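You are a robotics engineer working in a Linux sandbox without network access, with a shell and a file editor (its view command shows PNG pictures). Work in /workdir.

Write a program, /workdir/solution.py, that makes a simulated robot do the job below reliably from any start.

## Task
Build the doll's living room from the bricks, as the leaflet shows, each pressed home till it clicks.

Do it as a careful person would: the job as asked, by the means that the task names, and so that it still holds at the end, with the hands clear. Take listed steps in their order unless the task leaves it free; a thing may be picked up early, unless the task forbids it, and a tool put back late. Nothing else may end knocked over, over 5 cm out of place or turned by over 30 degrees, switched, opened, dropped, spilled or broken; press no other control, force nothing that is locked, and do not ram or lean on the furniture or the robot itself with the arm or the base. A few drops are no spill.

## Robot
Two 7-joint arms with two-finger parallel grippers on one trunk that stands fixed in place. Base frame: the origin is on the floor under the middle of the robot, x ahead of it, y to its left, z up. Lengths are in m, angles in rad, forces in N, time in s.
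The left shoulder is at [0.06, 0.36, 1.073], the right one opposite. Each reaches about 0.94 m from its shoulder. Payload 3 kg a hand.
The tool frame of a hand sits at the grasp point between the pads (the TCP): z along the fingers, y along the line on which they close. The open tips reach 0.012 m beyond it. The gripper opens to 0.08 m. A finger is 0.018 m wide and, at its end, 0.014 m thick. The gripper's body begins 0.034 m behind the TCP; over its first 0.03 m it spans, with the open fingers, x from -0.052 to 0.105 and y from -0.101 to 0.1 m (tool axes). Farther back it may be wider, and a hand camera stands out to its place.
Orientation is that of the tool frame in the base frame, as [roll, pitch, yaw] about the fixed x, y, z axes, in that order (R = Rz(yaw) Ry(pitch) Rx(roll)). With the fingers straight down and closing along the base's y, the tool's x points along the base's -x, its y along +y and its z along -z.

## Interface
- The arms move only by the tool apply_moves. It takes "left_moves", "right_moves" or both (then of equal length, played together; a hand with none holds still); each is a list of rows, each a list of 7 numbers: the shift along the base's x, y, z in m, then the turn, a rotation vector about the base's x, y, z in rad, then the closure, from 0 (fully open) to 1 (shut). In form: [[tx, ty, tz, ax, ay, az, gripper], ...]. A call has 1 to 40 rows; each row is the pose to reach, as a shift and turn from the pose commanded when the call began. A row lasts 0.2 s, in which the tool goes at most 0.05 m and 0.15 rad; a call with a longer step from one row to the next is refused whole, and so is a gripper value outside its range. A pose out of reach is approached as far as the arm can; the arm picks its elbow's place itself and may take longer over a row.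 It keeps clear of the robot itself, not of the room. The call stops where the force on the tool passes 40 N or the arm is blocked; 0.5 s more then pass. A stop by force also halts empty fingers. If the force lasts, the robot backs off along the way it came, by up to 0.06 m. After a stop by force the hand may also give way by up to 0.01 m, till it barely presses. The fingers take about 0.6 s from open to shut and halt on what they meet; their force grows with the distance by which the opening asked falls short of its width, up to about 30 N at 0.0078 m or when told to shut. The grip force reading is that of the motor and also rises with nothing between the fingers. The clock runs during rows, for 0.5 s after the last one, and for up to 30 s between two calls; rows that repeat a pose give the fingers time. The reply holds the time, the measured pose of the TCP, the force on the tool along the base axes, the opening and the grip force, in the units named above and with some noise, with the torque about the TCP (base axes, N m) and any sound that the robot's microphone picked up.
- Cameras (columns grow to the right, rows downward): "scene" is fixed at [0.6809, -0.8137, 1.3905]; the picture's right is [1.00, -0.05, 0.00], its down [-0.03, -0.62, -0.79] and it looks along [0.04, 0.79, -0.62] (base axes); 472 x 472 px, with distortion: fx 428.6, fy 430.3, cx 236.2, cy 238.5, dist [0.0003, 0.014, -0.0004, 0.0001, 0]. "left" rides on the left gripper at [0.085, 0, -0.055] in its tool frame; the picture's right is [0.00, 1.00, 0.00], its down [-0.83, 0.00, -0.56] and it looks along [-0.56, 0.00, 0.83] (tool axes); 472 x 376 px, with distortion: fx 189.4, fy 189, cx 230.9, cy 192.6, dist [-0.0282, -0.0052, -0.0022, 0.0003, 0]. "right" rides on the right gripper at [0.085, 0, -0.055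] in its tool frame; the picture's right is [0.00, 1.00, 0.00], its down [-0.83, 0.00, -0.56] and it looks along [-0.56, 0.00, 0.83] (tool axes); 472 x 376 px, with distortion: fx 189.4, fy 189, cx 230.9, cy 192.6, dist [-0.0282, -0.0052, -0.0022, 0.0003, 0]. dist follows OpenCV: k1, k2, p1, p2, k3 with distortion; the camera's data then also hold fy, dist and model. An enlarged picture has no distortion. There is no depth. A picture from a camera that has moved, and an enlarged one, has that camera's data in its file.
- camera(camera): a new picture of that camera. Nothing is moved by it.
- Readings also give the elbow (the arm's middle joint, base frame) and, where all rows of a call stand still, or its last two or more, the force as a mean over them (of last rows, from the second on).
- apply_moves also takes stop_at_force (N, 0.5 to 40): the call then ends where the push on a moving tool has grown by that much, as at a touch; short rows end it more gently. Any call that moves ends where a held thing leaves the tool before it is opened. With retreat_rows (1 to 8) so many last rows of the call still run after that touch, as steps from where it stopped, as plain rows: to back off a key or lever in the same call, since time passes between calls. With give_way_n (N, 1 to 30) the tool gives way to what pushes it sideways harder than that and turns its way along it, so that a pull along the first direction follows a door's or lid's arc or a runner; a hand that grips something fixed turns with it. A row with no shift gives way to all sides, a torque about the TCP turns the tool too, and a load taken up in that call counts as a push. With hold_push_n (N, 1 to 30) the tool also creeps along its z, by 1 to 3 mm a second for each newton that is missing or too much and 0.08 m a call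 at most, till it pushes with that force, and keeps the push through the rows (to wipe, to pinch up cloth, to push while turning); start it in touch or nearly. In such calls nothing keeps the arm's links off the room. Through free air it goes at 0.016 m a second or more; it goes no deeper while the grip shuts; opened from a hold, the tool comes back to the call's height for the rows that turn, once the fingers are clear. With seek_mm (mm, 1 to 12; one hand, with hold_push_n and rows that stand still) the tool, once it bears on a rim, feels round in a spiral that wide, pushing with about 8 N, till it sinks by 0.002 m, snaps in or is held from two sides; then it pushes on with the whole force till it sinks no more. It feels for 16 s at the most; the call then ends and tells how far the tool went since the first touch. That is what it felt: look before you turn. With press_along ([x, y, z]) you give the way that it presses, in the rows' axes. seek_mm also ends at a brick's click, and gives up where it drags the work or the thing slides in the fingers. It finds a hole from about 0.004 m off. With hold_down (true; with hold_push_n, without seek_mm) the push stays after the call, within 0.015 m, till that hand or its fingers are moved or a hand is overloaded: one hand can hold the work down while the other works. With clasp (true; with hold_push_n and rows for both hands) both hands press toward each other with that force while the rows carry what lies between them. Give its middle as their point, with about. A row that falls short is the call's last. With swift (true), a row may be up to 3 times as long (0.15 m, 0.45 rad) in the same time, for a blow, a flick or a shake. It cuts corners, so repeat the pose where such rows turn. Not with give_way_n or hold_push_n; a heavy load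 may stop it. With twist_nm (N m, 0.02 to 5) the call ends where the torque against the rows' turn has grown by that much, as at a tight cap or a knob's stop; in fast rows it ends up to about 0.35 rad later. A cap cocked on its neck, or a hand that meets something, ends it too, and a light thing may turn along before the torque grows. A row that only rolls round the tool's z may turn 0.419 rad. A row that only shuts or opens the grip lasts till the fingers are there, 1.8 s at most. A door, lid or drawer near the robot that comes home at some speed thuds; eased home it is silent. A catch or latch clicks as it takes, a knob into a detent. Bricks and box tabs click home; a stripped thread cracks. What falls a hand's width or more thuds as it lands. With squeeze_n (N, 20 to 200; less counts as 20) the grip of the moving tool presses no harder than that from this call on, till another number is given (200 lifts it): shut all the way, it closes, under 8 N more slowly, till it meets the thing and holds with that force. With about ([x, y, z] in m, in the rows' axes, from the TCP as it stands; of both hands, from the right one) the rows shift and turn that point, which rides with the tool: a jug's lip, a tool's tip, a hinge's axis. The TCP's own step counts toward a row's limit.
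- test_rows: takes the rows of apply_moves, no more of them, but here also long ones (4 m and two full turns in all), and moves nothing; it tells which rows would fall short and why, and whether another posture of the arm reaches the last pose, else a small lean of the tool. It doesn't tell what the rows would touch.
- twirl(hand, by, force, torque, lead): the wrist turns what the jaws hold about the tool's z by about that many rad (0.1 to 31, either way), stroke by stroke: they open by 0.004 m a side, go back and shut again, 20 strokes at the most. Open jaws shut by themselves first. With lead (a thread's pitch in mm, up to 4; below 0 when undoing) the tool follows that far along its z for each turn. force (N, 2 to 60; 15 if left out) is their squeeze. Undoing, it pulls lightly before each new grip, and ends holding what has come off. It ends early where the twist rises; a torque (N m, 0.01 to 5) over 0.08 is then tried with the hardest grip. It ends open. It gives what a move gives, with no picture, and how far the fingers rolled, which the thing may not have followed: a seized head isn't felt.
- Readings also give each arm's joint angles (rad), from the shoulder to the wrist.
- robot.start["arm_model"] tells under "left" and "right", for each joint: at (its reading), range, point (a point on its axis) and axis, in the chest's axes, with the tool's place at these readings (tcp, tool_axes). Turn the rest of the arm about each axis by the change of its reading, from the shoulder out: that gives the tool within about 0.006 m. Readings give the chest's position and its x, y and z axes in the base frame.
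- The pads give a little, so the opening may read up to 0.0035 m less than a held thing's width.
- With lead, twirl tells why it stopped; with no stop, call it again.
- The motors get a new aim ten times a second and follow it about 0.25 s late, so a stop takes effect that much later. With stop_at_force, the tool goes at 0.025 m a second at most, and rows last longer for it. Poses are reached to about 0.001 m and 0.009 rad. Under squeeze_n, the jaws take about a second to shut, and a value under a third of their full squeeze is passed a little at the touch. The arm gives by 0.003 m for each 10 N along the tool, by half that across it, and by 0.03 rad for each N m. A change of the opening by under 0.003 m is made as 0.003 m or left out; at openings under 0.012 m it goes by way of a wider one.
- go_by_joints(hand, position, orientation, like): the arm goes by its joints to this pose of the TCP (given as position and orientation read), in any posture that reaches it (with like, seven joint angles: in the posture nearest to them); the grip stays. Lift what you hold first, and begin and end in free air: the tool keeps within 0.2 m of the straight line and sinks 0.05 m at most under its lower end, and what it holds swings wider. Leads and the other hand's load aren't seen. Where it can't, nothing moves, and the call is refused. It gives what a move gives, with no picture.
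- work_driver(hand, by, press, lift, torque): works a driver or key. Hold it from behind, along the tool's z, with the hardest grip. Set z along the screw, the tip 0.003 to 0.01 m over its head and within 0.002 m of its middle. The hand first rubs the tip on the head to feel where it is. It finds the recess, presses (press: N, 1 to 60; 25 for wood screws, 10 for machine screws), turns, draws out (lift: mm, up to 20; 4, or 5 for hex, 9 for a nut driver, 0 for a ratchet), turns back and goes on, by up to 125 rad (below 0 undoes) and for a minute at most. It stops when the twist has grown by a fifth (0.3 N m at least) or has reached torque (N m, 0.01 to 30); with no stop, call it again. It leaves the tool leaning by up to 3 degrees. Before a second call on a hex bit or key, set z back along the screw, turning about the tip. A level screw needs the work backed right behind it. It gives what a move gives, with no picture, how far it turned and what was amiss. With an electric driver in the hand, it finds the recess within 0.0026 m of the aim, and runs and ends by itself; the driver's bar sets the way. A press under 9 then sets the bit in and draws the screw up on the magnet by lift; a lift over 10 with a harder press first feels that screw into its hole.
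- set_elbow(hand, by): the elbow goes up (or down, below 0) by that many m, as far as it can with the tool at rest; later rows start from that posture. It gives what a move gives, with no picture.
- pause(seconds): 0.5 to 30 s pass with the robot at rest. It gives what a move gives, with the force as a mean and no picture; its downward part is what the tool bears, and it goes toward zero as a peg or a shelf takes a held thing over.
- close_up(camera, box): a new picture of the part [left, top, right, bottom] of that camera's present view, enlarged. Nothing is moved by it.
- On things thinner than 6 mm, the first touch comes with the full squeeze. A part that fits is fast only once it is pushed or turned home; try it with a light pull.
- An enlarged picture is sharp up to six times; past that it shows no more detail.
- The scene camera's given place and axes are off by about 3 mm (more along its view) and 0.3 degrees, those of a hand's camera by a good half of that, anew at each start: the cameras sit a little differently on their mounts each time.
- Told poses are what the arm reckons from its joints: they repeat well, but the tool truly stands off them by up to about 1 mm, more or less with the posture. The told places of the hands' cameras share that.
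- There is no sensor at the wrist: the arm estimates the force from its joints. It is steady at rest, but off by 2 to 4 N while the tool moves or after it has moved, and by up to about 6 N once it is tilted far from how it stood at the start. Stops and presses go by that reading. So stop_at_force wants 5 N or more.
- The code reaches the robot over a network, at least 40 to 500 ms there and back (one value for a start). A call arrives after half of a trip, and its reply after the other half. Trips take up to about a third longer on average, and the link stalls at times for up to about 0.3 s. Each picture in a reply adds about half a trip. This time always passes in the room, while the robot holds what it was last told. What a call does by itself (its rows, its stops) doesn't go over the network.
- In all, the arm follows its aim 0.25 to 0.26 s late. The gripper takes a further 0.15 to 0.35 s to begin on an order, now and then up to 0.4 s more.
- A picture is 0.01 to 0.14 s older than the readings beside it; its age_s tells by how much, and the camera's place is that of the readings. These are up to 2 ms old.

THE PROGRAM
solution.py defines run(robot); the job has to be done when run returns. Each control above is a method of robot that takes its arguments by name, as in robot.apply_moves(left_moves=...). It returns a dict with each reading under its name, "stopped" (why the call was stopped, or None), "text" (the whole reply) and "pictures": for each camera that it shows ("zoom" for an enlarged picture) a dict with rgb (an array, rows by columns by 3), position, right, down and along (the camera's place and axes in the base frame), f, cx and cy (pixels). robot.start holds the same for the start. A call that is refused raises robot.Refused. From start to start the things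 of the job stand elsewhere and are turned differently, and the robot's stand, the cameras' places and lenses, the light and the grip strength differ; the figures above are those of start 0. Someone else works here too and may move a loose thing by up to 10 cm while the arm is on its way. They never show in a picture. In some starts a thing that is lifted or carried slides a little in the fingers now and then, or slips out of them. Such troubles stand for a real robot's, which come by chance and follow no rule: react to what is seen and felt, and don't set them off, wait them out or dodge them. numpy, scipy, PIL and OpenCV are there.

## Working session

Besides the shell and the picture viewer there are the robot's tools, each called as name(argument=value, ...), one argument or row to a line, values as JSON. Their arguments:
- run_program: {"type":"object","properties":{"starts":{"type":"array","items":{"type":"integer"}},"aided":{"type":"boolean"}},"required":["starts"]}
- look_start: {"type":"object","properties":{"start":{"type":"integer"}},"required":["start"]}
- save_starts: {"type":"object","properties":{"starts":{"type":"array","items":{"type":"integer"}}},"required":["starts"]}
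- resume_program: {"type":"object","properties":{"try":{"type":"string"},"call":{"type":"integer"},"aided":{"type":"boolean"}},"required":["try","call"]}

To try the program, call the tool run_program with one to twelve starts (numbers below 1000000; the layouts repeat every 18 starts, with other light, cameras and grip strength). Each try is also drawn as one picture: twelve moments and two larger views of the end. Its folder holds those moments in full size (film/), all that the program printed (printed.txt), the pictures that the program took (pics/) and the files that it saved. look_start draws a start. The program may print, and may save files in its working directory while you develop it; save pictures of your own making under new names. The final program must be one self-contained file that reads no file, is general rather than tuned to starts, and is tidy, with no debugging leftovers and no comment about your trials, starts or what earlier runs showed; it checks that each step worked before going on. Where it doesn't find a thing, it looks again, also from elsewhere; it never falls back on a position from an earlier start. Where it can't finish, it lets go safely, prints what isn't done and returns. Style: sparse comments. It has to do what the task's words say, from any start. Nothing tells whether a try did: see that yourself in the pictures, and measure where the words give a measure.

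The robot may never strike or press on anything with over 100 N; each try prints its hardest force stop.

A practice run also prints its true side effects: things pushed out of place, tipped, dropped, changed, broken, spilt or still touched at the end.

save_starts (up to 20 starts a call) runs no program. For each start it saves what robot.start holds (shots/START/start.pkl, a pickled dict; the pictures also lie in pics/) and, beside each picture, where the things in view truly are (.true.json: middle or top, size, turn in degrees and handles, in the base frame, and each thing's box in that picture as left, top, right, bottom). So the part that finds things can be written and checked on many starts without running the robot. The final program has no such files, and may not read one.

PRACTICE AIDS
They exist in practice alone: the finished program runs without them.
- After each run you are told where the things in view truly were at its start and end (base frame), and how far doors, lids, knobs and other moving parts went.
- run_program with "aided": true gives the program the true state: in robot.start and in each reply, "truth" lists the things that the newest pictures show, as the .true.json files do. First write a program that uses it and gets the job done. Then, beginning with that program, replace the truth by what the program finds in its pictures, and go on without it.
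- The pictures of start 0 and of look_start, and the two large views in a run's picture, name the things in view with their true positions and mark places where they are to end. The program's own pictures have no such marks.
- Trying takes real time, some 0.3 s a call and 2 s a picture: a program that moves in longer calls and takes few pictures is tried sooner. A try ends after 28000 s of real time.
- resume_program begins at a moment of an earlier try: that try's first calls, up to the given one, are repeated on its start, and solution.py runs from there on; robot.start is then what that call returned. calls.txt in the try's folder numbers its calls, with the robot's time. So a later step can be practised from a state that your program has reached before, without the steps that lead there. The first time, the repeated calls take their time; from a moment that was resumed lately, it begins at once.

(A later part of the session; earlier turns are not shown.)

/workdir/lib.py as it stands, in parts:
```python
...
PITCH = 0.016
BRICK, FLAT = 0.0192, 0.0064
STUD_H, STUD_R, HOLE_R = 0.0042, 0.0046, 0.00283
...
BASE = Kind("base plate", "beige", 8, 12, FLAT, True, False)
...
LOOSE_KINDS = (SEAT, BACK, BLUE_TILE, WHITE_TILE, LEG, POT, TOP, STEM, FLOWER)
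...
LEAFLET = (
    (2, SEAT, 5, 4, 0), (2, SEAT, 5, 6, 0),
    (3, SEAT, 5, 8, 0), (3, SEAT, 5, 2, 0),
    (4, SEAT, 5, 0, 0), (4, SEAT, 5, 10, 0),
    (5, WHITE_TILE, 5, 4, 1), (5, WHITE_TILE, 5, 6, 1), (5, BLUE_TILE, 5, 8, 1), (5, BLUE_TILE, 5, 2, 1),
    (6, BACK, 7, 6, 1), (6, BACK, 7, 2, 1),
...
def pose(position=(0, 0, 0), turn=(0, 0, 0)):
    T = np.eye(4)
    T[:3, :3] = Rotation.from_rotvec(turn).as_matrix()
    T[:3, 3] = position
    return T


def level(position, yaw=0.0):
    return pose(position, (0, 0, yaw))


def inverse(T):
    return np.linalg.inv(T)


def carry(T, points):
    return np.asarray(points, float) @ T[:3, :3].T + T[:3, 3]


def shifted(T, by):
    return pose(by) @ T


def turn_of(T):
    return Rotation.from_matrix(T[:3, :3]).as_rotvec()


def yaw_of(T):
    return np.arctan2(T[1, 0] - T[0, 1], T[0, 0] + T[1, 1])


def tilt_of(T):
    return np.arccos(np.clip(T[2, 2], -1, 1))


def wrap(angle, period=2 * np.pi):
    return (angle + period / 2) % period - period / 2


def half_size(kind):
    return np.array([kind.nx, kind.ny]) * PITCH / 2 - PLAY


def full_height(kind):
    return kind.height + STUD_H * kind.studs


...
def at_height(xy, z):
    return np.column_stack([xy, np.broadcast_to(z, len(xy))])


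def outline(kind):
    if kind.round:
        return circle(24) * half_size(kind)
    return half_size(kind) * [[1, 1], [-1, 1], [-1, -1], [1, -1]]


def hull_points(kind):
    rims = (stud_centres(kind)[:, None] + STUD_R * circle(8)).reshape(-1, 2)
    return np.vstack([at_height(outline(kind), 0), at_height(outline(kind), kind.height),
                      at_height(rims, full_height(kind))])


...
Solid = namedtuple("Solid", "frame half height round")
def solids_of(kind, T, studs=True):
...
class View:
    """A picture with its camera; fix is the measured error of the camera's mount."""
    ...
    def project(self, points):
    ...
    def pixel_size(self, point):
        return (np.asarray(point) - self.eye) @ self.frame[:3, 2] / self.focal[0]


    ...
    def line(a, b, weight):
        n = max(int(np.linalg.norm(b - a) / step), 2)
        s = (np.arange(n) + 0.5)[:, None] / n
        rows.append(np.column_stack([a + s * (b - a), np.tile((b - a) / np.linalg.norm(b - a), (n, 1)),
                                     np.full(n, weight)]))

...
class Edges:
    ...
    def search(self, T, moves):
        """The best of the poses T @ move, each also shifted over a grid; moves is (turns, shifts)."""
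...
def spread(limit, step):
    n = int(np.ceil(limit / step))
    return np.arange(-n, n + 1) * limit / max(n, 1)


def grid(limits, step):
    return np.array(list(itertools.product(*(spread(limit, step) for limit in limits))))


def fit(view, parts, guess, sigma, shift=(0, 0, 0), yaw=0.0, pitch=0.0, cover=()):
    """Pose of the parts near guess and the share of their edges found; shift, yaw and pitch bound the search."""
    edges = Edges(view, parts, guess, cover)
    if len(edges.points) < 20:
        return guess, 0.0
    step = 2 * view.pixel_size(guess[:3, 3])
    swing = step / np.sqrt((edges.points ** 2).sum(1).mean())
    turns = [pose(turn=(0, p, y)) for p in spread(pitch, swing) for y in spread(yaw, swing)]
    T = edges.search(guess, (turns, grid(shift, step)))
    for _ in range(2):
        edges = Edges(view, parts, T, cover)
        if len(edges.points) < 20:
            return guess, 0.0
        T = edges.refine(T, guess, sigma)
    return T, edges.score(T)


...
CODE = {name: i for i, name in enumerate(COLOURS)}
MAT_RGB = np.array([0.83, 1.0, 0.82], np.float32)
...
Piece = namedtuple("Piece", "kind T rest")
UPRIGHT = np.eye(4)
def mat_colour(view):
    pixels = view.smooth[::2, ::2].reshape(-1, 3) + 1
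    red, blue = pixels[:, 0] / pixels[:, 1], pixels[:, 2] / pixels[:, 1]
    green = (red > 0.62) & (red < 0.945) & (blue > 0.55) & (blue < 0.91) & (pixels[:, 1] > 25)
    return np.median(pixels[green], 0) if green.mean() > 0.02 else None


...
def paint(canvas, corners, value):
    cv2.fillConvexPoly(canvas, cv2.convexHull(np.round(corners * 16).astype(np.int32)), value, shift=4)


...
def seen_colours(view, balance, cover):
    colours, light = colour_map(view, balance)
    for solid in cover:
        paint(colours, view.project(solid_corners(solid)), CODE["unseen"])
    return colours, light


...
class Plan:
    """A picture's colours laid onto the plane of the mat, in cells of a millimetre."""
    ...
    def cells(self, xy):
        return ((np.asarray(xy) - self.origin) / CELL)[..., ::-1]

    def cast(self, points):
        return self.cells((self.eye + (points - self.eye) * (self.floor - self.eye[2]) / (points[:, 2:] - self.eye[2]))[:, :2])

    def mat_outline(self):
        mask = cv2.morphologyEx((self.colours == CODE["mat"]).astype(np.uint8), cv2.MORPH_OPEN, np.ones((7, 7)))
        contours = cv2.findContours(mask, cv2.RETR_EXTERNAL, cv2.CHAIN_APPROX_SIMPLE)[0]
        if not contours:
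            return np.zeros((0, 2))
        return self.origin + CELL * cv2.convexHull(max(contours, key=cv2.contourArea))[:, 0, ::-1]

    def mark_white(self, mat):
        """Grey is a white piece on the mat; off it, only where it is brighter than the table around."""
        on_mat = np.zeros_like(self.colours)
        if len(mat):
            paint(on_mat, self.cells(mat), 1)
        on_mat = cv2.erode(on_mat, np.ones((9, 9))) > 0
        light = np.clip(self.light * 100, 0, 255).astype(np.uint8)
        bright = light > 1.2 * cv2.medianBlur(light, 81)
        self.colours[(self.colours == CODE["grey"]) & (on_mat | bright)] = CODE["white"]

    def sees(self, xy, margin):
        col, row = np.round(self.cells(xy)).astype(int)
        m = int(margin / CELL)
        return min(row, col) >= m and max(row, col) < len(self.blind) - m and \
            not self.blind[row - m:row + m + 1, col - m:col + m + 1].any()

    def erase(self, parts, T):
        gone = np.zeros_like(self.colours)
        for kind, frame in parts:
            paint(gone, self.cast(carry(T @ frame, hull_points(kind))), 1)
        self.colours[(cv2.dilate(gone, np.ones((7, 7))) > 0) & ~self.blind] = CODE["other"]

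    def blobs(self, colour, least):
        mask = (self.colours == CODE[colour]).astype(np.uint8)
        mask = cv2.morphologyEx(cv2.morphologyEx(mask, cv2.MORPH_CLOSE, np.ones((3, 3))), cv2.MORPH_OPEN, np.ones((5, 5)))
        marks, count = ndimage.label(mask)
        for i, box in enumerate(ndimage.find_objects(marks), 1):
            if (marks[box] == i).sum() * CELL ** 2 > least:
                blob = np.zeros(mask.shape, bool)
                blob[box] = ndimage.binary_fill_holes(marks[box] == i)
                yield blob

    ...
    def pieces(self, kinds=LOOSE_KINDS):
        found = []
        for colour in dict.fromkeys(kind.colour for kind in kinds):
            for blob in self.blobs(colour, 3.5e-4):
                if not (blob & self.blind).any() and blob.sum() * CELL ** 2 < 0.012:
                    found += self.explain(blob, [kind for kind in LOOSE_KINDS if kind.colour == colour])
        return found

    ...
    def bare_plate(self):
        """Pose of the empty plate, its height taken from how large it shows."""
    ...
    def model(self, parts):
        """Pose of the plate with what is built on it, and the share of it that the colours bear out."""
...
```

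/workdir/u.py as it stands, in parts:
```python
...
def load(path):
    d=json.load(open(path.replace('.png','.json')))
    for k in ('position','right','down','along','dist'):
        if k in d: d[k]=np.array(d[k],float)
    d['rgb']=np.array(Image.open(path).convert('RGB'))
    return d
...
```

```bash
cd /workdir && python3 - <<'EOF'
import re
s=open('src/20_vision.py').read()
s=s.replace('''def fit(view, parts, guess, sigma, shift=(0, 0, 0), yaw=0.0, pitch=0.0, cover=()):
    """Pose of the parts near guess and the share of their edges found; shift, yaw and pitch bound the search."""''','''def fit(view, parts, guess, sigma, shift=(0, 0, 0), yaw=0.0, roll=0.0, cover=()):
    """Pose of the parts near guess and the share of their edges found; shift, yaw and roll bound the search."""''')
s=s.replace("turns = [pose(turn=(0, p, y)) for p in spread(pitch, swing) for y in spread(yaw, swing)]","turns = [pose(turn=(r, 0, y)) for r in spread(roll, swing) for y in spread(yaw, swing)]")
open('src/20_vision.py','w').write(s)

s=open('src/30_colour.py').read()
a=s.index('    def mark_white'); b=s.index('    def sees')
s=s[:a]+'''    def mark_white(self, mat):
        """Grey is a white piece on the mat; off it, only where it is brighter than the table around."""
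        on_mat = np.zeros_like(self.colours)
        if len(mat):
            paint(on_mat, self.cells(mat), 1)
        self.on_mat = cv2.erode(on_mat, np.ones((9, 9))) > 0
        light = np.clip(self.light * 100, 0, 255).astype(np.uint8)
        bright = light > 1.2 * cv2.medianBlur(light, 81)
        self.colours[(self.colours == CODE["grey"]) & (self.on_mat | bright)] = CODE["white"]

'''+s[b:]
a=s.index('    def erase'); b=s.index('    def blobs')
s=s[:a]+'''    def erase(self, parts, T):
        """Takes out what is built. Beige that is then left beside orange is glare on the orange piece."""
        for kind, frame in parts:
            gone = np.zeros_like(self.colours)
            paint(gone, self.cast(carry(T @ frame, hull_points(kind))), 1)
            self.colours[(cv2.dilate(gone, np.ones((7, 7))) > 0) & (self.colours == CODE[kind.colour])] = CODE["other"]
        orange = self.colours == CODE["orange"]
        glare = self.on_mat & (self.colours == CODE["beige"])
        self.colours[ndimage.binary_propagation(orange, mask=orange | glare)] = CODE["orange"]

'''+s[b:]
open('src/30_colour.py','w').write(s)
EOF
cat > src/40_hand.py <<'EOF'


TIP = 0.012
FULL_GAP = 0.08
STIFFNESS = 1800.0
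DOWN = pose(turn=(0, np.pi, 0))


class Setback(Exception):
    """A step went wrong and has to be tried anew."""


def hand_solids(tool, gap):
    """The fingers and the underside of the gripper's body."""
    fingers = [Solid(tool @ pose((0, side * (gap + inner + outer) / 2, z)), np.array([half, (outer - inner) / 2]), length, False)
               for side in (-1, 1) for inner, outer, z, length, half in
               ((0.0003, 0.014, -0.007, 0.019, 0.009), (0.008, 0.022, -0.02, 0.015, 0.01), (0.014, 0.03, -0.04, 0.022, 0.011))]
    return fingers + [Solid(tool @ pose((-0.01, 0, -0.064)), np.array([0.04, 0.1]), 0.03, False)]


def hand_points(tool, gap):
    faces = [carry(s.frame, at_height(grid(s.half, 0.005), s.height)) for s in hand_solids(tool, gap)[:-1]]
    body = at_height(grid((0.0785, 0.101), 0.008) + [0.0265, 0], -0.034)
    return np.vstack(faces + [carry(tool, body)])


def clearance(points, solids, floor):
    """Least distance of points, brought straight down to where they are, from the solids and the floor."""
    least = 4 * (points[:, 2].min() - floor)
    for solid in solids:
        p = (points - solid.frame[:3, 3]) @ solid.frame[:3, :3]
        beside = np.linalg.norm(p[:, :2], axis=1) - solid.half[0] if solid.round else (np.abs(p[:, :2]) - solid.half).max(1)
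        least = min(least, np.maximum(beside, p[:, 2] - solid.height).min())
    return least


def raised(T, height):
    return shifted(T, (0, 0, max(height - T[2, 3], 0)))


class Hand:
    """One arm with its gripper and camera."""

    def __init__(self, robot, name):
        self.robot, self.name = robot, name
        self.side = 1 if name == "left" else -1
        self.shoulder = np.array(robot.start["chest position"]) + [0.06, 0.36 * self.side, 0]
        self.clicks = 0
        self.read(robot.start)
        self.aim, self.gap = self.pose, FULL_GAP
        self.lens = View(robot.start["pictures"][name])
        self.mount = inverse(self.pose) @ self.lens.told
        self.fix = np.eye(4)
        self.balance = mat_colour(self.lens)
        self.load = None

    def listen(self, reply):
        self.clicks += sum(line.count("click") for line in reply["text"].splitlines() if line.startswith("heard"))

    def read(self, reply):
        self.listen(reply)
        turn = Rotation.from_euler("xyz", reply[self.name + "_orientation"]).as_rotvec()
        self.pose = pose(reply[self.name + "_position"], turn)
        self.force = np.array(reply[self.name + "_contact_force"])
        self.opening = reply[self.name + "_opening"]

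    def mid_heading(self, T):
        """The heading at which the last joint is in the middle of its range."""
        x, y = T[:2, 3] - self.shoulder[:2]
        return np.arctan2(y, x) - self.side * np.pi / 4

    def heading(self, T):
        return self.mid_heading(T) + wrap(yaw_of(T @ DOWN) - self.mid_heading(T))

    def slack(self, T):
        """How much farther the arm could stretch at this pose."""
        along = T[:3, 2]
        out = T[:3, 3] - 0.207 * along - self.shoulder
        across = out - (out @ along) * along
        return 0.707 - np.linalg.norm(out - 0.088 * across / np.linalg.norm(across))

    def reaches(self, T):
        return self.slack(T) > 0 and abs(self.heading(T) - self.mid_heading(T)) < 2.75

    def within_reach(self, T):
        back = np.append(self.shoulder[:2] - T[:2, 3], 0)
        return shifted(T, back / np.linalg.norm(back) * max(-1.1 * self.slack(T), 0))

    def path(self, goal, step):
        ends = np.array([[*T[:3, 3], self.heading(T), *turn_of(level((0, 0, 0), -self.heading(T)) @ T @ DOWN)]
                         for T in (self.aim, goal)])
        way = ends[1] - ends[0]
        need = max(np.linalg.norm(way[:3]) / step, (abs(way[3]) + np.linalg.norm(way[4:])) / 0.14)
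        count = int(need) + (3 if need > 1 else 1)
        pace = np.minimum(np.minimum(np.arange(count), np.arange(count)[::-1]) + 1, 2.5)
        return [level(q[:3], q[3]) @ pose(turn=q[4:]) @ DOWN for q in ends[0] + np.outer(pace.cumsum() / pace.sum(), way)]

    def play(self, poses, **options):
        rows = [[*(T[:3, 3] - self.aim[:3, 3]), *turn_of(T @ inverse(self.aim)), 1 - self.gap / FULL_GAP] for T in poses]
        reply = self.robot.apply_moves(**{self.name + "_moves": np.array(rows).tolist()}, **options)
        self.read(reply)
        self.aim = poses[-1]
        return reply["stopped"]

    def move(self, goal, step=0.04, **options):
        """Goes straight to goal; false if a touch that was asked for ended the move."""
        poses = self.path(goal, step)
        stopped = None
        while poses and not stopped:
            stopped, poses = self.play(poses[:20], **options), poses[20:]
        self.aim = self.pose
        if stopped and not ("stop_at_force" in options and "asked" in stopped):
            raise Setback(stopped)
        return not stopped

    def travel(self, goal, height):
        """Goes to goal, keeping at least this high on the way across."""
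        if self.pose[2, 3] < height - 0.003:
            self.move(raised(self.pose, height), 0.02)
        self.move(raised(goal, height))
        if goal[2, 3] < height - 0.003:
            self.move(goal, 0.02)

    def feel(self, goal):
        """Goes slowly toward goal; true if something was touched before."""
        return not self.move(goal, 0.005, stop_at_force=7)

    def settle(self, goal):
        for _ in range(3):
            self.move(goal, 0.002)
            if np.linalg.norm(self.pose[:3, 3] - goal[:3, 3]) < 0.0002:
                break

    def set_gap(self, gap):
        self.gap = min(gap, FULL_GAP)
        self.play([self.aim] * 3)
        self.aim = self.pose

    def press(self, lead, most=35.0):
        """Pushes down harder and harder till it clicks, then eases off. lead is the free way before the touch."""
        clicks, rest, start = self.clicks, self.force[2], self.pose
        while self.clicks == clicks and start[2, 3] - self.aim[2, 3] < 0.035:
            missing = most - (self.force[2] - rest)
            if missing < 2 or self.play(self.path(shifted(self.aim, (0, 0, -lead - min(missing, 9) / STIFFNESS)), 0.002)):
                break
            lead = 0
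        self.move(self.pose, 0.004)
        return self.clicks > clicks

    def look(self, point=None, half=0.06):
        """A picture, enlarged to this half width around point if one is given."""
        if point is None:
            reply = self.robot.camera(camera=self.name)
        else:
            seen = carry(self.lens.told @ inverse(self.pose @ self.mount), point)
            size = self.lens.size * min(half / self.lens.pixel_size(seen) / self.lens.size[0], 0.5)
            middle = np.clip(self.lens.project(seen), size, self.lens.size - size)
            reply = self.robot.close_up(camera=self.name, box=[int(v) for v in (*(middle - size), *(middle + size))])
        self.listen(reply)
        view = View(reply["pictures"][self.name if point is None else "zoom"], self.fix)
        self.aim = self.pose = view.told @ inverse(self.mount)
        return view

    def cover(self):
        return hand_solids(self.pose, self.opening)
EOF
cat > src/50_scene.py <<'EOF'


TABLE_GUESS = 0.75
LOOK_OUTS = ((0.72, 0.26), (0.7, 0.08), (0.72, 0.44), (0.56, 0.26), (0.8, 0.3))
ON_MAT = (0.01, 0.01, 0.001, 0.003, 0.003, 0.3)
FREE = (0.01, 0.01, 0.01, 0.02, 0.02, 0.1)
IN_GRIP = (0.002, 0.005, 0.005, 0.004, 0.004, 0.05)
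SLID = (0.002, 0.01, 0.01, 0.3, 0.01, 0.05)


def apart(A, B):
    return np.linalg.norm(A[:2, 3] - B[:2, 3])


def alone(kind):
    return [(kind, np.eye(4))]


def block(kind, T):
    return Solid(T, half_size(kind), full_height(kind), kind.round)


class Scene:
    """What is known of the mat, the model on its plate and the loose pieces."""

    def __init__(self):
        self.floor = TABLE_GUESS
        self.plate = None
        self.parts = alone(BASE)
        self.loose = []
        self.mat = np.zeros((0, 2))

    def on_floor(self, T):
        return level((*T[:2, 3], self.floor), yaw_of(T))

    def top(self):
        return self.floor + max([BRICK + STUD_H] + [frame[2, 3] + full_height(kind) for kind, frame in self.parts])

    def built(self, plate=None):
        return [block(kind, (self.plate if plate is None else plate) @ frame) for kind, frame in self.parts]

    def lying(self, but=None):
        return [block(piece.kind, piece.T) for piece in self.loose if piece is not but]

    def inset(self, xy):
        """How far a point lies inside the mat's edge."""
        return cv2.pointPolygonTest(self.mat.astype(np.float32), (float(xy[0]), float(xy[1])), True)

    def cover(self, hand):
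        return hand.cover() + (solids_of(hand.load.kind, hand.pose @ hand.load.T) if hand.load else [])

    def colours(self, hand, view):
        if hand.balance is None:
            hand.balance = mat_colour(view)
        return seen_colours(view, 100 * MAT_RGB if hand.balance is None else hand.balance, self.cover(hand))

    def plan(self, hand, view):
        return Plan(view, *self.colours(hand, view), self.floor, self.mat if len(self.mat) else None)

    def track_plate(self, hand, view, guess, sigma=ON_MAT, shift=0.007, yaw=0.05):
        """Finds the plate near guess; false if the picture's edges or colours don't bear that out."""
        rise = 0.004 * (sigma is FREE)
        T, score = fit(view, self.parts, self.on_floor(guess), sigma, (shift, shift, rise), yaw, cover=self.cover(hand))
        if score < 0.6 or colour_misfit(view, self.colours(hand, view)[0], self.parts, T) > 0.02:
            return False
        self.plate = T
        return True

    def spot_plate(self, hand, view):
        """Finds the plate anywhere in a wide picture."""
        plan = self.plan(hand, view)
        if self.plate is None:
            guess = plan.bare_plate()
            if guess is None:
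                return False
            self.floor = guess[2, 3]
            return self.track_plate(hand, view, guess, FREE)
        guess, share = plan.model(self.parts)
        return share > 0.3 and self.track_plate(hand, view, guess, FREE)

    def see_plate(self, hand, view):
        return (self.plate is not None and self.track_plate(hand, view, self.plate)) or self.spot_plate(hand, view)

    def identify(self, hand, view, piece):
        """The piece as its edges show it, and how well they do."""
        tries = []
        for kind in LOOSE_KINDS:
            if kind.colour == piece.kind.colour and kind[2:4] == piece.kind[2:4]:
                yaw = np.pi / 4 if kind.nx == kind.ny else 0.3
                T, score = fit(view, alone(kind), piece.T, ON_MAT, (0.008, 0.008, 0), yaw, cover=hand.cover())
                tries.append((Piece(kind, T, piece.rest), score))
        return max(tries, key=lambda t: t[1])

    def scan(self, hand, view):
        """Brings the list of loose pieces up to date from a wide picture; returns those seen sharply."""
        plan = self.plan(hand, view)
        plan.erase(self.parts, self.plate)
        seen, sharp = [], []
        for coarse in plan.pieces():
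            piece, score = self.identify(hand, view, coarse)
            if score > 0.6:
                seen.append(piece)
                sharp.append(piece)
            elif self.inset(coarse.T[:2, 3]) > 0 or coarse.kind.colour != "white":
                seen.append(coarse)
        kept = [old for old in self.loose if not plan.sees(old.T[:2, 3], np.linalg.norm(half_size(old.kind)) + 0.015)
                and all(apart(old.T, new.T) > 0.02 for new in seen)]
        self.loose = seen + kept
        return sharp

    def widen_mat(self, hand, view):
        seen = Plan(view, *self.colours(hand, view), self.floor).mat_outline()
        if len(seen):
            self.mat = cv2.convexHull(np.vstack([self.mat, seen]).astype(np.float32))[:, 0].astype(float)

    def see_load(self, hand, view):
        """Measures how the held piece sits in the fingers; false if it isn't seen there."""
        kind = hand.load.kind
        cover = hand.cover() + self.built()
        guess = hand.pose @ hand.load.T
        T, score = fit(view, alone(kind), guess, SLID, (0.001, 0.003, 0.002), 0.02, cover=cover)
        if score < 0.75:
            wide = fit(view, alone(kind), guess, SLID, (0.001, 0.012, 0.01), roll=0.45, cover=cover)
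            T, score = max((T, score), wide, key=lambda t: t[1])
        if abs(turn_of(inverse(guess) @ T)[0]) < 0.03:
            T, score = fit(view, alone(kind), level(T[:3, 3]) @ pose(turn=turn_of(guess)), IN_GRIP, cover=cover)
        if score < 0.55:
            return False
        hand.load = hand.load._replace(T=inverse(hand.pose) @ T)
        return True

    def see_seat(self, hand, kind, frame):
        """The pose, relative to its seat, of a piece that has been let go there; None if it isn't seen."""
        seat = self.plate @ frame
        view = hand.look(carry(seat, (0, 0, kind.height / 2)), 0.075)
        T, score = fit(view, self.parts, self.on_floor(self.plate), ON_MAT, (0.005, 0.005, 0), 0.04,
                       cover=hand.cover() + solids_of(kind, seat))
        if score < 0.6:
            return None
        self.plate, seat = T, T @ frame
        T, score = fit(view, alone(kind), seat, (0.001, 0.001, 0.004, 0.05, 0.05, 0.05), (0.002, 0.002, 0.005), 0.05,
                       cover=hand.cover() + self.built())
        return inverse(seat) @ T if score > 0.55 else None
EOF
cat > src/60_job.py <<'EOF'


LEANS = np.radians([0, 12, 22, 32])
Grasp = namedtuple("Grasp", "cost piece tool width gap final")
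Load = namedtuple("Load", "kind T width")


def seat_of(kind, row, column, bricks):
    return pose(((row + (kind.nx - BASE.nx) / 2) * PITCH, ((BASE.ny - kind.ny) / 2 - column) * PITCH, FLAT + bricks * BRICK))


def grip_on(kind, lean=0.0):
    """The tool's pose in the frame of a piece that it grips across the piece's x."""
    tips = 0.0025 if kind.height == FLAT else 0.008
    height = tips + TIP * np.cos(lean) + 0.009 * np.sin(lean)
    return level((0, 0, height), -np.pi / 2) @ DOWN @ pose(turn=(0, -lean, 0))


def quarter_turn(quarters):
    return level((0, 0, 0), quarters * np.pi / 2)


def upright(position, heading):
    return level(position, heading) @ DOWN


class Builder:
    def __init__(self, robot):
        self.hands = [Hand(robot, "left"), Hand(robot, "right")]
        self.scene = Scene()
        self.todo = [(kind, seat_of(kind, *place)) for _, kind, *place in LEAFLET]
        self.active = None
        self.pulled = np.zeros(3)

    def safe_height(self, hand):
        below = hand.pose[2, 3] - carry(hand.pose @ hand.load.T, hull_points(hand.load.kind))[:, 2].min() if hand.load else 0
        return self.scene.top() + max(below, TIP) + 0.012

    def travel(self, hand, goal):
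        if self.active not in (None, hand):
            self.park(self.active)
        self.active = hand
        hand.travel(goal, self.safe_height(hand))

    def park(self, hand):
        hand.gap = 0 if hand.load else FULL_GAP
        hand.travel(upright((0.6, 0.42 * hand.side, self.scene.floor + 0.24), hand.heading(hand.pose)), self.safe_height(hand))

    def look_outs(self, hands):
        for (x, y), hand in itertools.product(LOOK_OUTS, hands):
            self.travel(hand, hand.within_reach(upright((x, y * hand.side, self.scene.floor + 0.23), 0)))
            yield hand, hand.look()

    def search_plate(self, hand):
        if not any(self.scene.spot_plate(*sight) for sight in self.look_outs([hand])):
            raise Setback("the base plate is not to be seen")

    def prepare(self):
        for hand in self.hands:
            self.park(hand)
        for hand in self.hands[::-1]:
            self.persist(self.calibrate, hand)
            _, view = next(self.look_outs([hand]))
            self.scene.widen_mat(hand, view)
            self.scene.scan(hand, view)

    def calibrate(self, hand):
        """Measures the camera's mount on the plate, from three sides and by touch."""
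        scene = self.scene
        if scene.plate is None:
            self.search_plate(hand)
        cameras, sightings = [], []
        for heading in (-np.pi, -np.pi / 2, 0):
            place = scene.plate[:3, 3] + (-0.03, 0.02 * hand.side, 0.12)
            self.travel(hand, hand.within_reach(upright(place, heading * hand.side)))
            view = hand.look(scene.plate[:3, 3], 0.13)
            if not scene.track_plate(hand, view, scene.plate, FREE):
                self.search_plate(hand)
                raise Setback("the base plate has moved")
            cameras.append(view.told)
            sightings.append(inverse(view.frame) @ scene.plate)
        floor = self.touch_studs(hand, upright(carry(scene.plate, (-0.032, 0.048 * hand.side, 0)), 0))
        hand.move(raised(hand.pose, self.safe_height(hand)), 0.02)
        fix, misfit = solve_mount(cameras, sightings, floor)
        if misfit > 3.5:
            raise Setback("the views of the base plate disagree")
        hand.fix, scene.floor = fix, floor

    def touch_studs(self, hand, spot):
        """Sets the shut fingers on the plate's studs; returns the height of the mat as felt."""
        above = full_height(BASE) + TIP
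        hand.gap = 0
        self.travel(hand, raised(spot, self.safe_height(hand)))
        if not hand.feel(shifted(spot, (0, 0, above - 0.008))) or hand.pose[2, 3] > spot[2, 3] + above + 0.006:
            raise Setback("the base plate is not felt where it was seen")
        return hand.pose[2, 3] - above - 0.0003

    def best_grasp(self, hand, piece):
        kind, others = piece.kind, self.scene.built() + self.scene.lying(but=piece)
        others = [solid for solid in others if apart(solid.frame, piece.T) < 0.3]
        grasps = []
        for quarters, lean, spare in itertools.product(range(4), LEANS, (0.008, 0.004)):
            T = level(piece.T[:3, 3], yaw_of(piece.T)) @ quarter_turn(quarters)
            tool, width = T @ grip_on(kind, lean), 2 * half_size(kind)[quarters % 2]
            if width + 2 * spare > FULL_GAP or not hand.reaches(tool):
                continue
            room = clearance(hand_points(tool, width + 2 * spare), others, self.scene.floor)
            if room > 0.001:
                square = quarters % 2 == 0 or kind.nx == kind.ny
                final = square and lean == 0
                cost = (3 * (not final) + 2 * lean + 150 * (0.008 - spare) + 300 * max(0.004 - room, 0)
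                        + 0.1 * abs(hand.heading(tool) + hand.side * np.pi / 2) + 0.05 * abs(hand.heading(tool) - hand.heading(hand.pose)))
                grasps.append(Grasp(cost, piece._replace(T=T if square else piece.T), tool, width, width + 2 * spare, final))
        return min(grasps, key=lambda grasp: grasp.cost, default=None)

    def choose(self, kind, seat):
        """The hand and grasp for a piece of this kind, looking around if none is known."""
        sights = self.look_outs(self.hands)
        while True:
            options = [(hand, self.best_grasp(hand, piece)) for piece in self.scene.loose if piece.kind == kind
                       for hand in self.hands]
            options = [(hand, grasp) for hand, grasp in options if grasp]
            if options:
                return min(options, key=lambda o: o[1].cost + 6 * (o[0].side * seat[1, 3] < 0)
                           + 4 * (o[0].side * (o[1].tool[1, 3] - self.scene.plate[1, 3]) < 0) + apart(o[1].tool, self.scene.plate))
            hand, view = next(sights, (None, None))
            if hand is None:
                raise Setback(f"no {kind.name} is to be seen within reach")
            self.scene.see_plate(hand, view)
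            self.scene.scan(hand, view)

    def pick(self, hand, grasp):
        """Looks again from close above, then takes the piece; returns the grasp as it was made."""
        for _ in range(3):
            hand.gap = grasp.gap
            self.travel(hand, raised(grasp.tool, max(grasp.tool[2, 3] + 0.055, self.safe_height(hand))))
            seen = [p for p in self.scene.scan(hand, hand.look()) if p.kind == grasp.piece.kind]
            piece = min(seen, key=lambda p: apart(p.T, grasp.piece.T), default=None)
            if piece is None or apart(piece.T, grasp.piece.T) > 0.02:
                raise Setback(f"the {grasp.piece.kind.name} is no longer there")
            grasp = self.best_grasp(hand, piece)
            if grasp is None:
                raise Setback(f"the {piece.kind.name} can't be gripped")
            if np.linalg.norm(turn_of(grasp.tool @ inverse(hand.pose))) < 0.35:
                break
        hand.gap = grasp.gap
        hand.move(raised(grasp.tool, grasp.piece.T[2, 3] + BRICK + STUD_H + TIP + 0.008), 0.02)
        if hand.feel(grasp.tool):
            raise Setback("the fingers met something on the way down")
        hand.set_gap(0)
        if not -0.004 < hand.opening - grasp.width < 0.002:
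            hand.set_gap(grasp.gap)
            raise Setback(f"the grip on the {piece.kind.name} missed")
        hand.load = Load(piece.kind, inverse(grasp.tool) @ grasp.piece.T, grasp.width)
        self.scene.loose = [p for p in self.scene.loose if p is not piece]
        return grasp

    def free_spot(self, hand):
        """A place on the mat near the hand where its load can be put down and taken up again upright."""
        scene, (kind, held, width) = self.scene, hand.load
        now = scene.on_floor(hand.pose @ held)
        others = scene.built() + scene.lying()
        radius = np.linalg.norm(half_size(kind))
        rim = at_height(np.vstack([outline(kind), outline(kind) / 2 + np.roll(outline(kind), 1, 0) / 2, [(0, 0)]]), 0)
        for room, offset in itertools.product((0.03, 0.02, 0.008), sorted(grid((0.3, 0.3, 0), 0.012), key=np.linalg.norm)):
            T = shifted(now, offset)
            if scene.inset(T[:2, 3]) < radius or hand.slack(T @ grip_on(kind)) < 0.01 or not hand.reaches(T @ inverse(held)):
                continue
            points = carry(T, rim)
            if (clearance(points, others, -1) > room and clearance(points, scene.built(), -1) > 2.5 * room
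                    and clearance(hand_points(T @ inverse(held), width + 0.01), others, -1) > 0.004):
                return T
        raise Setback("there is no free place on the mat")

    def put_down(self, hand):
        kind, held, width = hand.load
        T = self.free_spot(hand)
        tool = T @ inverse(held)
        self.travel(hand, raised(tool, self.safe_height(hand)))
        hand.feel(shifted(tool, (0, 0, -0.002)))
        self.release(hand)
        self.scene.loose.append(Piece(kind, T, UPRIGHT))
        hand.move(raised(hand.pose, self.safe_height(hand)), 0.02)

    def release(self, hand):
        hand.set_gap(hand.load.width + 0.008)
        hand.load = None

    def serves(self, plate, hand, kind, seat):
        """Whether this hand can press the piece home with the plate there."""
        under = (plate @ seat)[:2, 3]
        return hand.slack(plate @ seat @ grip_on(kind)) > 0 and self.scene.inset(under) > 0.016

    def likely_hand(self, kind, seat):
        sides = {np.sign(p.T[1, 3] - self.scene.plate[1, 3]) for p in self.scene.loose if p.kind == kind}
        side = sides.pop() if len(sides) == 1 else np.sign(seat[1, 3])
        return self.hands[0 if side > 0 else 1]

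    def plate_can_go(self, shift):
        scene = self.scene
        rim = at_height(grid(half_size(BASE), 0.008), 0)
        return scene.inset((scene.plate[:3, 3] + shift)[:2]) > 0.022 and all(
            clearance(carry(shifted(scene.plate, share * shift), rim), scene.lying(), -1) > 0.012 for share in (0.5, 1))

    def make_reachable(self, hand, kind, seat):
        """Slides the plate, if it has to, to where this piece and as many of the next as can be are in reach."""
        scene = self.scene
        jobs = [(hand, kind, seat)] + [(self.likely_hand(*job), *job) for job in self.todo[1:]]

        def worth(shift):
            corners = [shifted(scene.plate, shift + 0.004 * np.array(d)) for d in ((1, 1, 0), (1, -1, 0), (-1, 0, 0))]
            served = itertools.takewhile(lambda job: all(self.serves(plate, *job) for plate in corners), jobs)
            return len(list(served)) - 20 * np.linalg.norm(shift + self.pulled)

        for _ in range(3):
            if self.serves(scene.plate, hand, kind, seat):
                return
            shifts = [s for s in grid((0.18, 0.15, 0), 0.01) if self.serves(shifted(scene.plate, s), hand, kind, seat)]
            shift = next((s for s in sorted(shifts, key=worth, reverse=True) if self.plate_can_go(s)), None)
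            if shift is None:
                break
            self.slide_plate(shift)
        if not self.serves(scene.plate, hand, kind, seat):
            raise Setback("the plate can't be brought within reach")

    def slide_plate(self, shift):
        """Draws the plate over the mat with the shut fingers on its free middle rows."""
        scene = self.scene
        options = []
        for hand, across, quarters in itertools.product(self.hands, spread(0.064, PITCH), range(4)):
            spot = level((0, across, 0)) @ quarter_turn(quarters) @ DOWN
            tool = scene.on_floor(scene.plate) @ shifted(spot, (0, 0, full_height(BASE) + TIP))
            if (hand.reaches(tool) and hand.reaches(shifted(tool, shift))
                    and clearance(hand_points(tool, 0), scene.built()[1:], -1) > 0.004):
                turn = abs(hand.heading(tool) - hand.heading(hand.pose))
                options.append((20 * abs(across) + 0.1 * turn + 0.5 * (hand is not self.active), hand, spot))
        if not options:
            raise Setback("the plate is out of reach")
        _, hand, spot = min(options, key=lambda option: option[0])
        goal = shifted(scene.plate, shift)
        self.watch_plate(hand, spot)
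        before = scene.plate
        self.touch_studs(hand, scene.on_floor(before) @ spot)
        hand.move(shifted(hand.pose, (goal - before)[:3, 3] * (1, 1, 0)), 0.008, hold_push_n=6)
        hand.move(raised(hand.pose, self.safe_height(hand)), 0.02)
        scene.plate = goal
        self.pulled += (goal - before)[:3, 3]
        self.watch_plate(hand, spot)

    def watch_plate(self, hand, spot):
        """Finds the plate from above a spot on it."""
        self.travel(hand, raised(self.scene.on_floor(self.scene.plate) @ spot, self.safe_height(hand) + 0.03))
        expected = self.scene.plate
        if not self.scene.see_plate(hand, hand.look()):
            self.search_plate(hand)
        if apart(expected, self.scene.plate) > 0.015:
            raise Setback("the base plate has moved")

    def way_round(self, hand, seat):
        """Of the turns that look the same, the one with room for the fingers and the camera on the hand's own side."""
        kind, held, width = hand.load
        options = []
        for quarters in range(0, 4, 1 if kind.nx == kind.ny else 2):
            turned = seat @ quarter_turn(quarters)
            tool = self.scene.plate @ shifted(turned, (0, 0, STUD_H)) @ inverse(held)
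            room = clearance(hand_points(tool, width + 0.008), self.scene.built() + self.scene.lying(), -1)
            turn = abs(hand.heading(tool) + hand.side * np.pi / 2)
            options.append((turn + 10 * (room < 0.001) + 20 * (not hand.reaches(tool)), turned))
        return min(options, key=lambda option: option[0])[1]

    def aside(self, kind, seat):
        """A small shift that keeps a piece off its neighbours on the way down."""
        shift = np.zeros(3)
        for other, frame in self.scene.parts:
            between = seat[:3, 3] - frame[:3, 3]
            gaps = np.abs(between[:2]) - half_size(kind) - half_size(other)
            if abs(between[2]) < 0.001 and gaps.min() < -0.002 < gaps.max() < 0.002:
                shift[gaps.argmax()] = 0.0018 * np.sign(between[gaps.argmax()])
        return shift

    def place(self, hand, seat):
        scene, kind = self.scene, hand.load.kind
        turned, aside, hover = self.way_round(hand, seat), self.aside(kind, seat), STUD_H + 0.0015

        def tool(shift):
            return scene.plate @ shifted(turned, np.add(shift, (0, 0, hover))) @ inverse(hand.load.T)

        self.travel(hand, raised(tool(aside), self.safe_height(hand)))
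        view = hand.look()
        if not scene.see_load(hand, view):
            raise Setback(f"the {kind.name} is not seen in the fingers")
        if not scene.see_plate(hand, view):
            self.search_plate(hand)
            raise Setback("the base plate has moved")
        if not self.serves(shifted(scene.plate, (-0.003, 0, 0)), hand, kind, seat):
            raise Setback("the base plate has moved out of reach")
        hand.move(raised(tool(aside), self.safe_height(hand)))
        if hand.feel(tool(aside + (0, 0, 0.001))):
            raise Setback(f"the {kind.name} met something on the way down")
        for _ in range(4):
            view = hand.look(carry(hand.pose @ hand.load.T, (0, 0, kind.height / 2)), 0.07)
            if not (scene.see_load(hand, view) and scene.track_plate(hand, view, scene.plate, shift=0.003, yaw=0.02)):
                raise Setback(f"the {kind.name} or its place is not seen plainly")
            off = inverse(scene.plate @ turned) @ hand.pose @ hand.load.T
            if np.linalg.norm(off[:2, 3]) < 0.0003 and abs(yaw_of(off)) < 0.01:
                break
            hand.settle(tool((0, 0, 0)))
        clicked = hand.press(off[2, 3] - STUD_H, 35.0 if kind.studs else 18.0)
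        self.release(hand)
        hand.move(shifted(hand.pose, (0, 0, 0.03)), 0.015)
        off = scene.see_seat(hand, kind, turned)
        if not clicked:
            hand.set_gap(0)
            top = scene.plate @ turned @ level((0, 0, full_height(kind) + TIP), -np.pi / 2) @ DOWN
            hand.move(shifted(top, (0, 0, 0.007)), 0.01)
            clicked = hand.press(0.003)
            hand.move(shifted(hand.pose, (0, 0, 0.03)), 0.015)
            hand.set_gap(0.04)
            off = scene.see_seat(hand, kind, turned)
        if not clicked:
            raise RuntimeError("no click")
        scene.parts.append((kind, seat))

    def add(self, kind, seat):
        for _ in range(3):
            hand, grasp = self.choose(kind, seat)
            if grasp.final:
                self.make_reachable(hand, kind, seat)
            if self.pick(hand, grasp).final and grasp.final:
                return self.place(hand, seat)
            self.put_down(hand)
        raise Setback(f"the {kind.name} can't be gripped upright")

    def recover(self):
        hand = self.active
        hand.move(raised(hand.pose, self.safe_height(hand)), 0.02)
        if hand.load and hand.opening > hand.load.width - 0.005:
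            self.put_down(hand)
        hand.load = None

    def persist(self, step, *arguments):
        """Does a step, starting it anew after each setback."""
        for left in range(5, -1, -1):
            try:
                if left < 5:
                    self.recover()
                return step(*arguments)
            except Setback as setback:
                if not left:
                    raise
                print("trying again:", setback)

    def build(self):
        self.prepare()
        while self.todo:
            self.persist(self.add, *self.todo[0])
            self.todo.pop(0)
        if np.linalg.norm(self.pulled) > 0.025:
            self.persist(lambda: self.slide_plate(-self.pulled))
        self.park(self.active)


def run(robot):
    builder = Builder(robot)
    try:
        builder.build()
    except (Setback, robot.Refused) as trouble:
        print("stopped:", trouble)
    print("not built:", [kind.name for kind, _ in builder.todo])
EOF
cat > debug_tail.py <<'EOF'


import time as _time, pickle as _pickle, traceback as _tb
_LOG = []
_STATE = []
_T = [0.0, 0]
def _log(*a):
    _LOG.append('%6.1f #%d ' % (_T[0], _T[1]) + ' '.join(str(x) for x in a))
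def _six(T):
    return '[%s | %s]' % (' '.join('%.2f' % v for v in T[:3, 3] * 1000), ' '.join('%.2f' % v for v in np.degrees(turn_of(T))))
class _Spy:
    def __init__(self, robot):
        self._r = robot; self.start = robot.start; self.Refused = robot.Refused
    def __getattr__(self, name):
        f = getattr(self._r, name)
        def g(**kw):
            r = f(**kw); _T[1] += 1
            _T[0] = r.get('time_s', _T[0])
            extra = [l for l in r['text'].split('\n') if l.startswith(('heard', 'stopped'))]
            if name == 'apply_moves':
                h = 'left' if 'left_moves' in kw else 'right'; rows = kw[h + '_moves']
                _log('  mv', h[0], len(rows), np.round(np.array(rows[-1][:3]) * 1000, 1), np.round(np.degrees(rows[-1][3:6]), 1), '->', r[h + '_position'], 'F', r[h + '_contact_force'], 'o', r[h + '_opening'], r[h + '_grasp_force'], {k: v for k, v in kw.items() if 'moves' not in k} or '', extra or '')
            else:
                _log('  ' + name, kw, extra or '')
            return r
        return g
_fit = fit
def fit(view, parts, guess, sigma, *a, **k):
    T, s = _fit(view, parts, guess, sigma, *a, **k)
    import sys
    who = sys._getframe(1).f_code.co_name
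    if who != 'identify': _log('    fit', who, parts[0][0].name, _six(inverse(guess) @ T), '%.2f' % s)
    return T, s
_cm = colour_misfit
def colour_misfit(*a):
    v = _cm(*a); _log('    misfit %.4f' % v); return v
_sm = solve_mount
def solve_mount(*a):
    v = _sm(*a); _log('    mount', _six(v[0]), '%.2f' % v[1], 'floor %.4f' % a[2]); return v
def _wrap(cls, name, before=None, after=None):
    f = getattr(cls, name)
    def g(self, *a, **k):
        if before: _log(name, before(self, *a))
        try:
            v = f(self, *a, **k)
        except Setback as e:
            if not hasattr(e, 'told'): e.told = 1; _log('SETBACK in', name, e)
            raise
        if after: _log('   ', name, '=>', after(self, v, *a))
        return v
    setattr(cls, name, g)
_wrap(Builder, 'add', lambda s, k, seat: '======== %d %s %s' % (20 - len(s.todo), k.name, _six(seat)))
_wrap(Builder, 'pick', lambda s, h, g: '%s %s cost %.2f final %s gap %.3f heading %.0f tilt %.0f' % (h.name, _six(g.piece.T), g.cost, g.final, g.gap, np.degrees(h.heading(g.tool)), np.degrees(tilt_of(g.tool @ DOWN))))
_wrap(Builder, 'slide_plate', lambda s, v: '%s from %s' % (v, _six(s.scene.plate)), lambda s, r, v: _six(s.scene.plate))
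for _n in ('put_down', 'place', 'recover', 'calibrate', 'search_plate'): _wrap(Builder, _n, lambda s, *a: '')
_wrap(Hand, 'press', lambda s, *a: str(a), lambda s, v, *a: v)
_wrap(Scene, 'see_load', None, lambda s, v, h, view: '%s %s' % (v, _six(grip_on(h.load.kind) @ h.load.T)))
_wrap(Scene, 'see_seat', None, lambda s, v, *a: None if v is None else _six(v))
_wrap(Scene, 'identify', None, lambda s, v, h, view, p: '%s %.0f %.0f %.0f z %.1f d %.1f %.2f' % (v[0].kind.name, v[0].T[0, 3] * 1000, v[0].T[1, 3] * 1000, np.degrees(yaw_of(v[0].T)), (v[0].T[2, 3] - s.floor) * 1000, apart(p.T, v[0].T) * 1000, v[1]))
_look = Hand.look
_B = []
def _look2(self, *a, **k):
    v = _look(self, *a, **k); s = _B[0].scene
    _STATE.append(dict(call=_T[1], hand=self.name, fix=self.fix, pose=self.pose, opening=self.opening, balance=self.balance, load=self.load and (self.load.kind.name, *self.load[1:]), plate=s.plate, floor=s.floor, mat=s.mat, n=len(s.parts), loose=[(p.kind.name, *p[1:]) for p in s.loose]))
    return v
Hand.look = _look2
_init = Builder.__init__
def _init2(self, robot):
    _B.append(self); _init(self, robot)
Builder.__init__ = _init2
_run = run
def run(robot):
    np.set_printoptions(suppress=True, linewidth=200)
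    t = _time.time()
    try:
        _run(_Spy(robot))
    except Exception:
        _log(_tb.format_exc()); print(_tb.format_exc()[-500:])
    open('log.txt', 'w').write('\n'.join(_LOG) + '\n'); _pickle.dump(_STATE, open('state.pkl', 'wb'))
    print('sim %.0f real %.0f' % (_T[0], _time.time() - t))
EOF
cat > build.sh <<'EOF'
#!/bin/bash
cd /workdir; cat src/10* > lib.py; for f in src/20* src/30*; do printf '\n\n' >> lib.py; cat $f >> lib.py; done; cat src/[4-9]* >> lib.py
if [ "$1" = final ]; then cp lib.py solution.py; else cat lib.py debug_tail.py > solution.py; fi
python3 -c "import solution"
EOF
./build.sh; python3 -m pyflakes lib.py 2>&1 | head; wc -l lib.py
```

```text
python3.13: No module named pyflakes
1291 lib.py
```

```bash
cd /workdir && sed -i 's/pose(turn=(0, -lean, 0))/pose(turn=(0, lean, 0))/' src/60_job.py && ./build.sh && wc -l src/*
```

```text
  150 src/10_geometry.py
  240 src/20_vision.py
  220 src/30_colour.py
  165 src/40_hand.py
  143 src/50_scene.py
  369 src/60_job.py
 1287 total
```

run_program(
  starts=[11],
)

```text
start 11: the program ran to its end; ended at 150 s after 85 calls; force stops 0; side effects: none; picture: runs/009_start11/film.png
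truly, at the start (base frame, m): beige base plate middle [0.754, 0.053, 0.751], turned -94.0 degrees; red two-by-three brick middle [0.898, 0.411, 0.758], turned -94.0 degrees; red two-by-three brick middle [0.777, 0.415, 0.758], turned 88.0 degrees; red two-by-three brick middle [0.745, -0.117, 0.758], turned 84.0 degrees; red two-by-three brick middle [0.674, -0.302, 0.758], turned 85.0 degrees; red two-by-three brick middle [0.81, -0.122, 0.758], turned -94.0 degrees; red two-by-three brick middle [0.769, 0.34, 0.758], turned -92.0 degrees; blue two-by-two building tile middle [0.834, 0.346, 0.749], turned 84.0 degrees; white two-by-two building tile middle [0.739, -0.187, 0.749], turned -90.0 degrees; white two-by-two building tile middle [0.802, -0.266, 0.749], turned -97.0 degrees; blue two-by-two building tile middle [0.7, 0.243, 0.749], turned 86.0 degrees; red one-by-four brick middle [0.696, 0.322, 0.758], turned 86.0 degrees; red one-by-four brick middle [0.701, 0.416, 0.758], turned 87.0 degrees; red two-by-three brick middle [0.834, 0.414, 0.758], turned 90.0 degrees; red two-by-three brick middle [0.801, -0.196, 0.758], turned -92.0 degrees; white two-by-two brick middle [0.897, 0.342, 0.758], turned 87.0 degrees
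truly, at the end (base frame, m): beige base plate middle [0.701, 0.04, 0.751], turned -105.0 degrees; red two-by-three brick middle [0.898, 0.411, 0.758], turned -94.0 degrees; red two-by-three brick middle [0.777, 0.415, 0.758], turned 88.0 degrees; red two-by-three brick middle [0.745, -0.117, 0.758], turned 84.0 degrees; red two-by-three brick middle [0.674, -0.302, 0.758], turned 85.0 degrees; red two-by-three brick middle [0.81, -0.122, 0.758], turned -94.0 degrees; red two-by-three brick middle [0.769, 0.34, 0.758], turned -92.0 degrees; blue two-by-two building tile middle [0.835, 0.345, 0.749], turned 84.0 degrees; white two-by-two building tile middle [0.739, -0.187, 0.749], turned -90.0 degrees; white two-by-two building tile middle [0.802, -0.266, 0.749], turned -97.0 degrees; blue two-by-two building tile middle [0.7, 0.243, 0.749], turned 86.0 degrees; red one-by-four brick middle [0.696, 0.322, 0.758], turned 86.0 degrees; red one-by-four brick middle [0.701, 0.416, 0.758], turned 87.0 degrees; red two-by-three brick middle [0.748, 0.045, 0.768], turned -15.0 degrees; red two-by-three brick middle [0.801, -0.196, 0.758], turned -92.0 degrees; white two-by-two brick middle [0.897, 0.342, 0.758], turned 87.0 degrees
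 in build
    self.persist(self.add, *self.todo[0])
    ~~~~~~~~~~~~^^^^^^^^^^^^^^^^^^^^^^^^^
  File "solution.py", line 1269, in persist
    return step(*arguments)
  File "solution.py", line 1336, in g
    v = f(self, *a, **k)
  File "solution.py", line 1252, in add
    return self.place(hand, seat)
           ~~~~~~~~~~^^^^^^^^^^^^
  File "solution.py", line 1336, in g
    v = f(self, *a, **k)
  File "solution.py", line 1243, in place
    raise RuntimeError("no click")
RuntimeError: no click

sim 150 real 362
```

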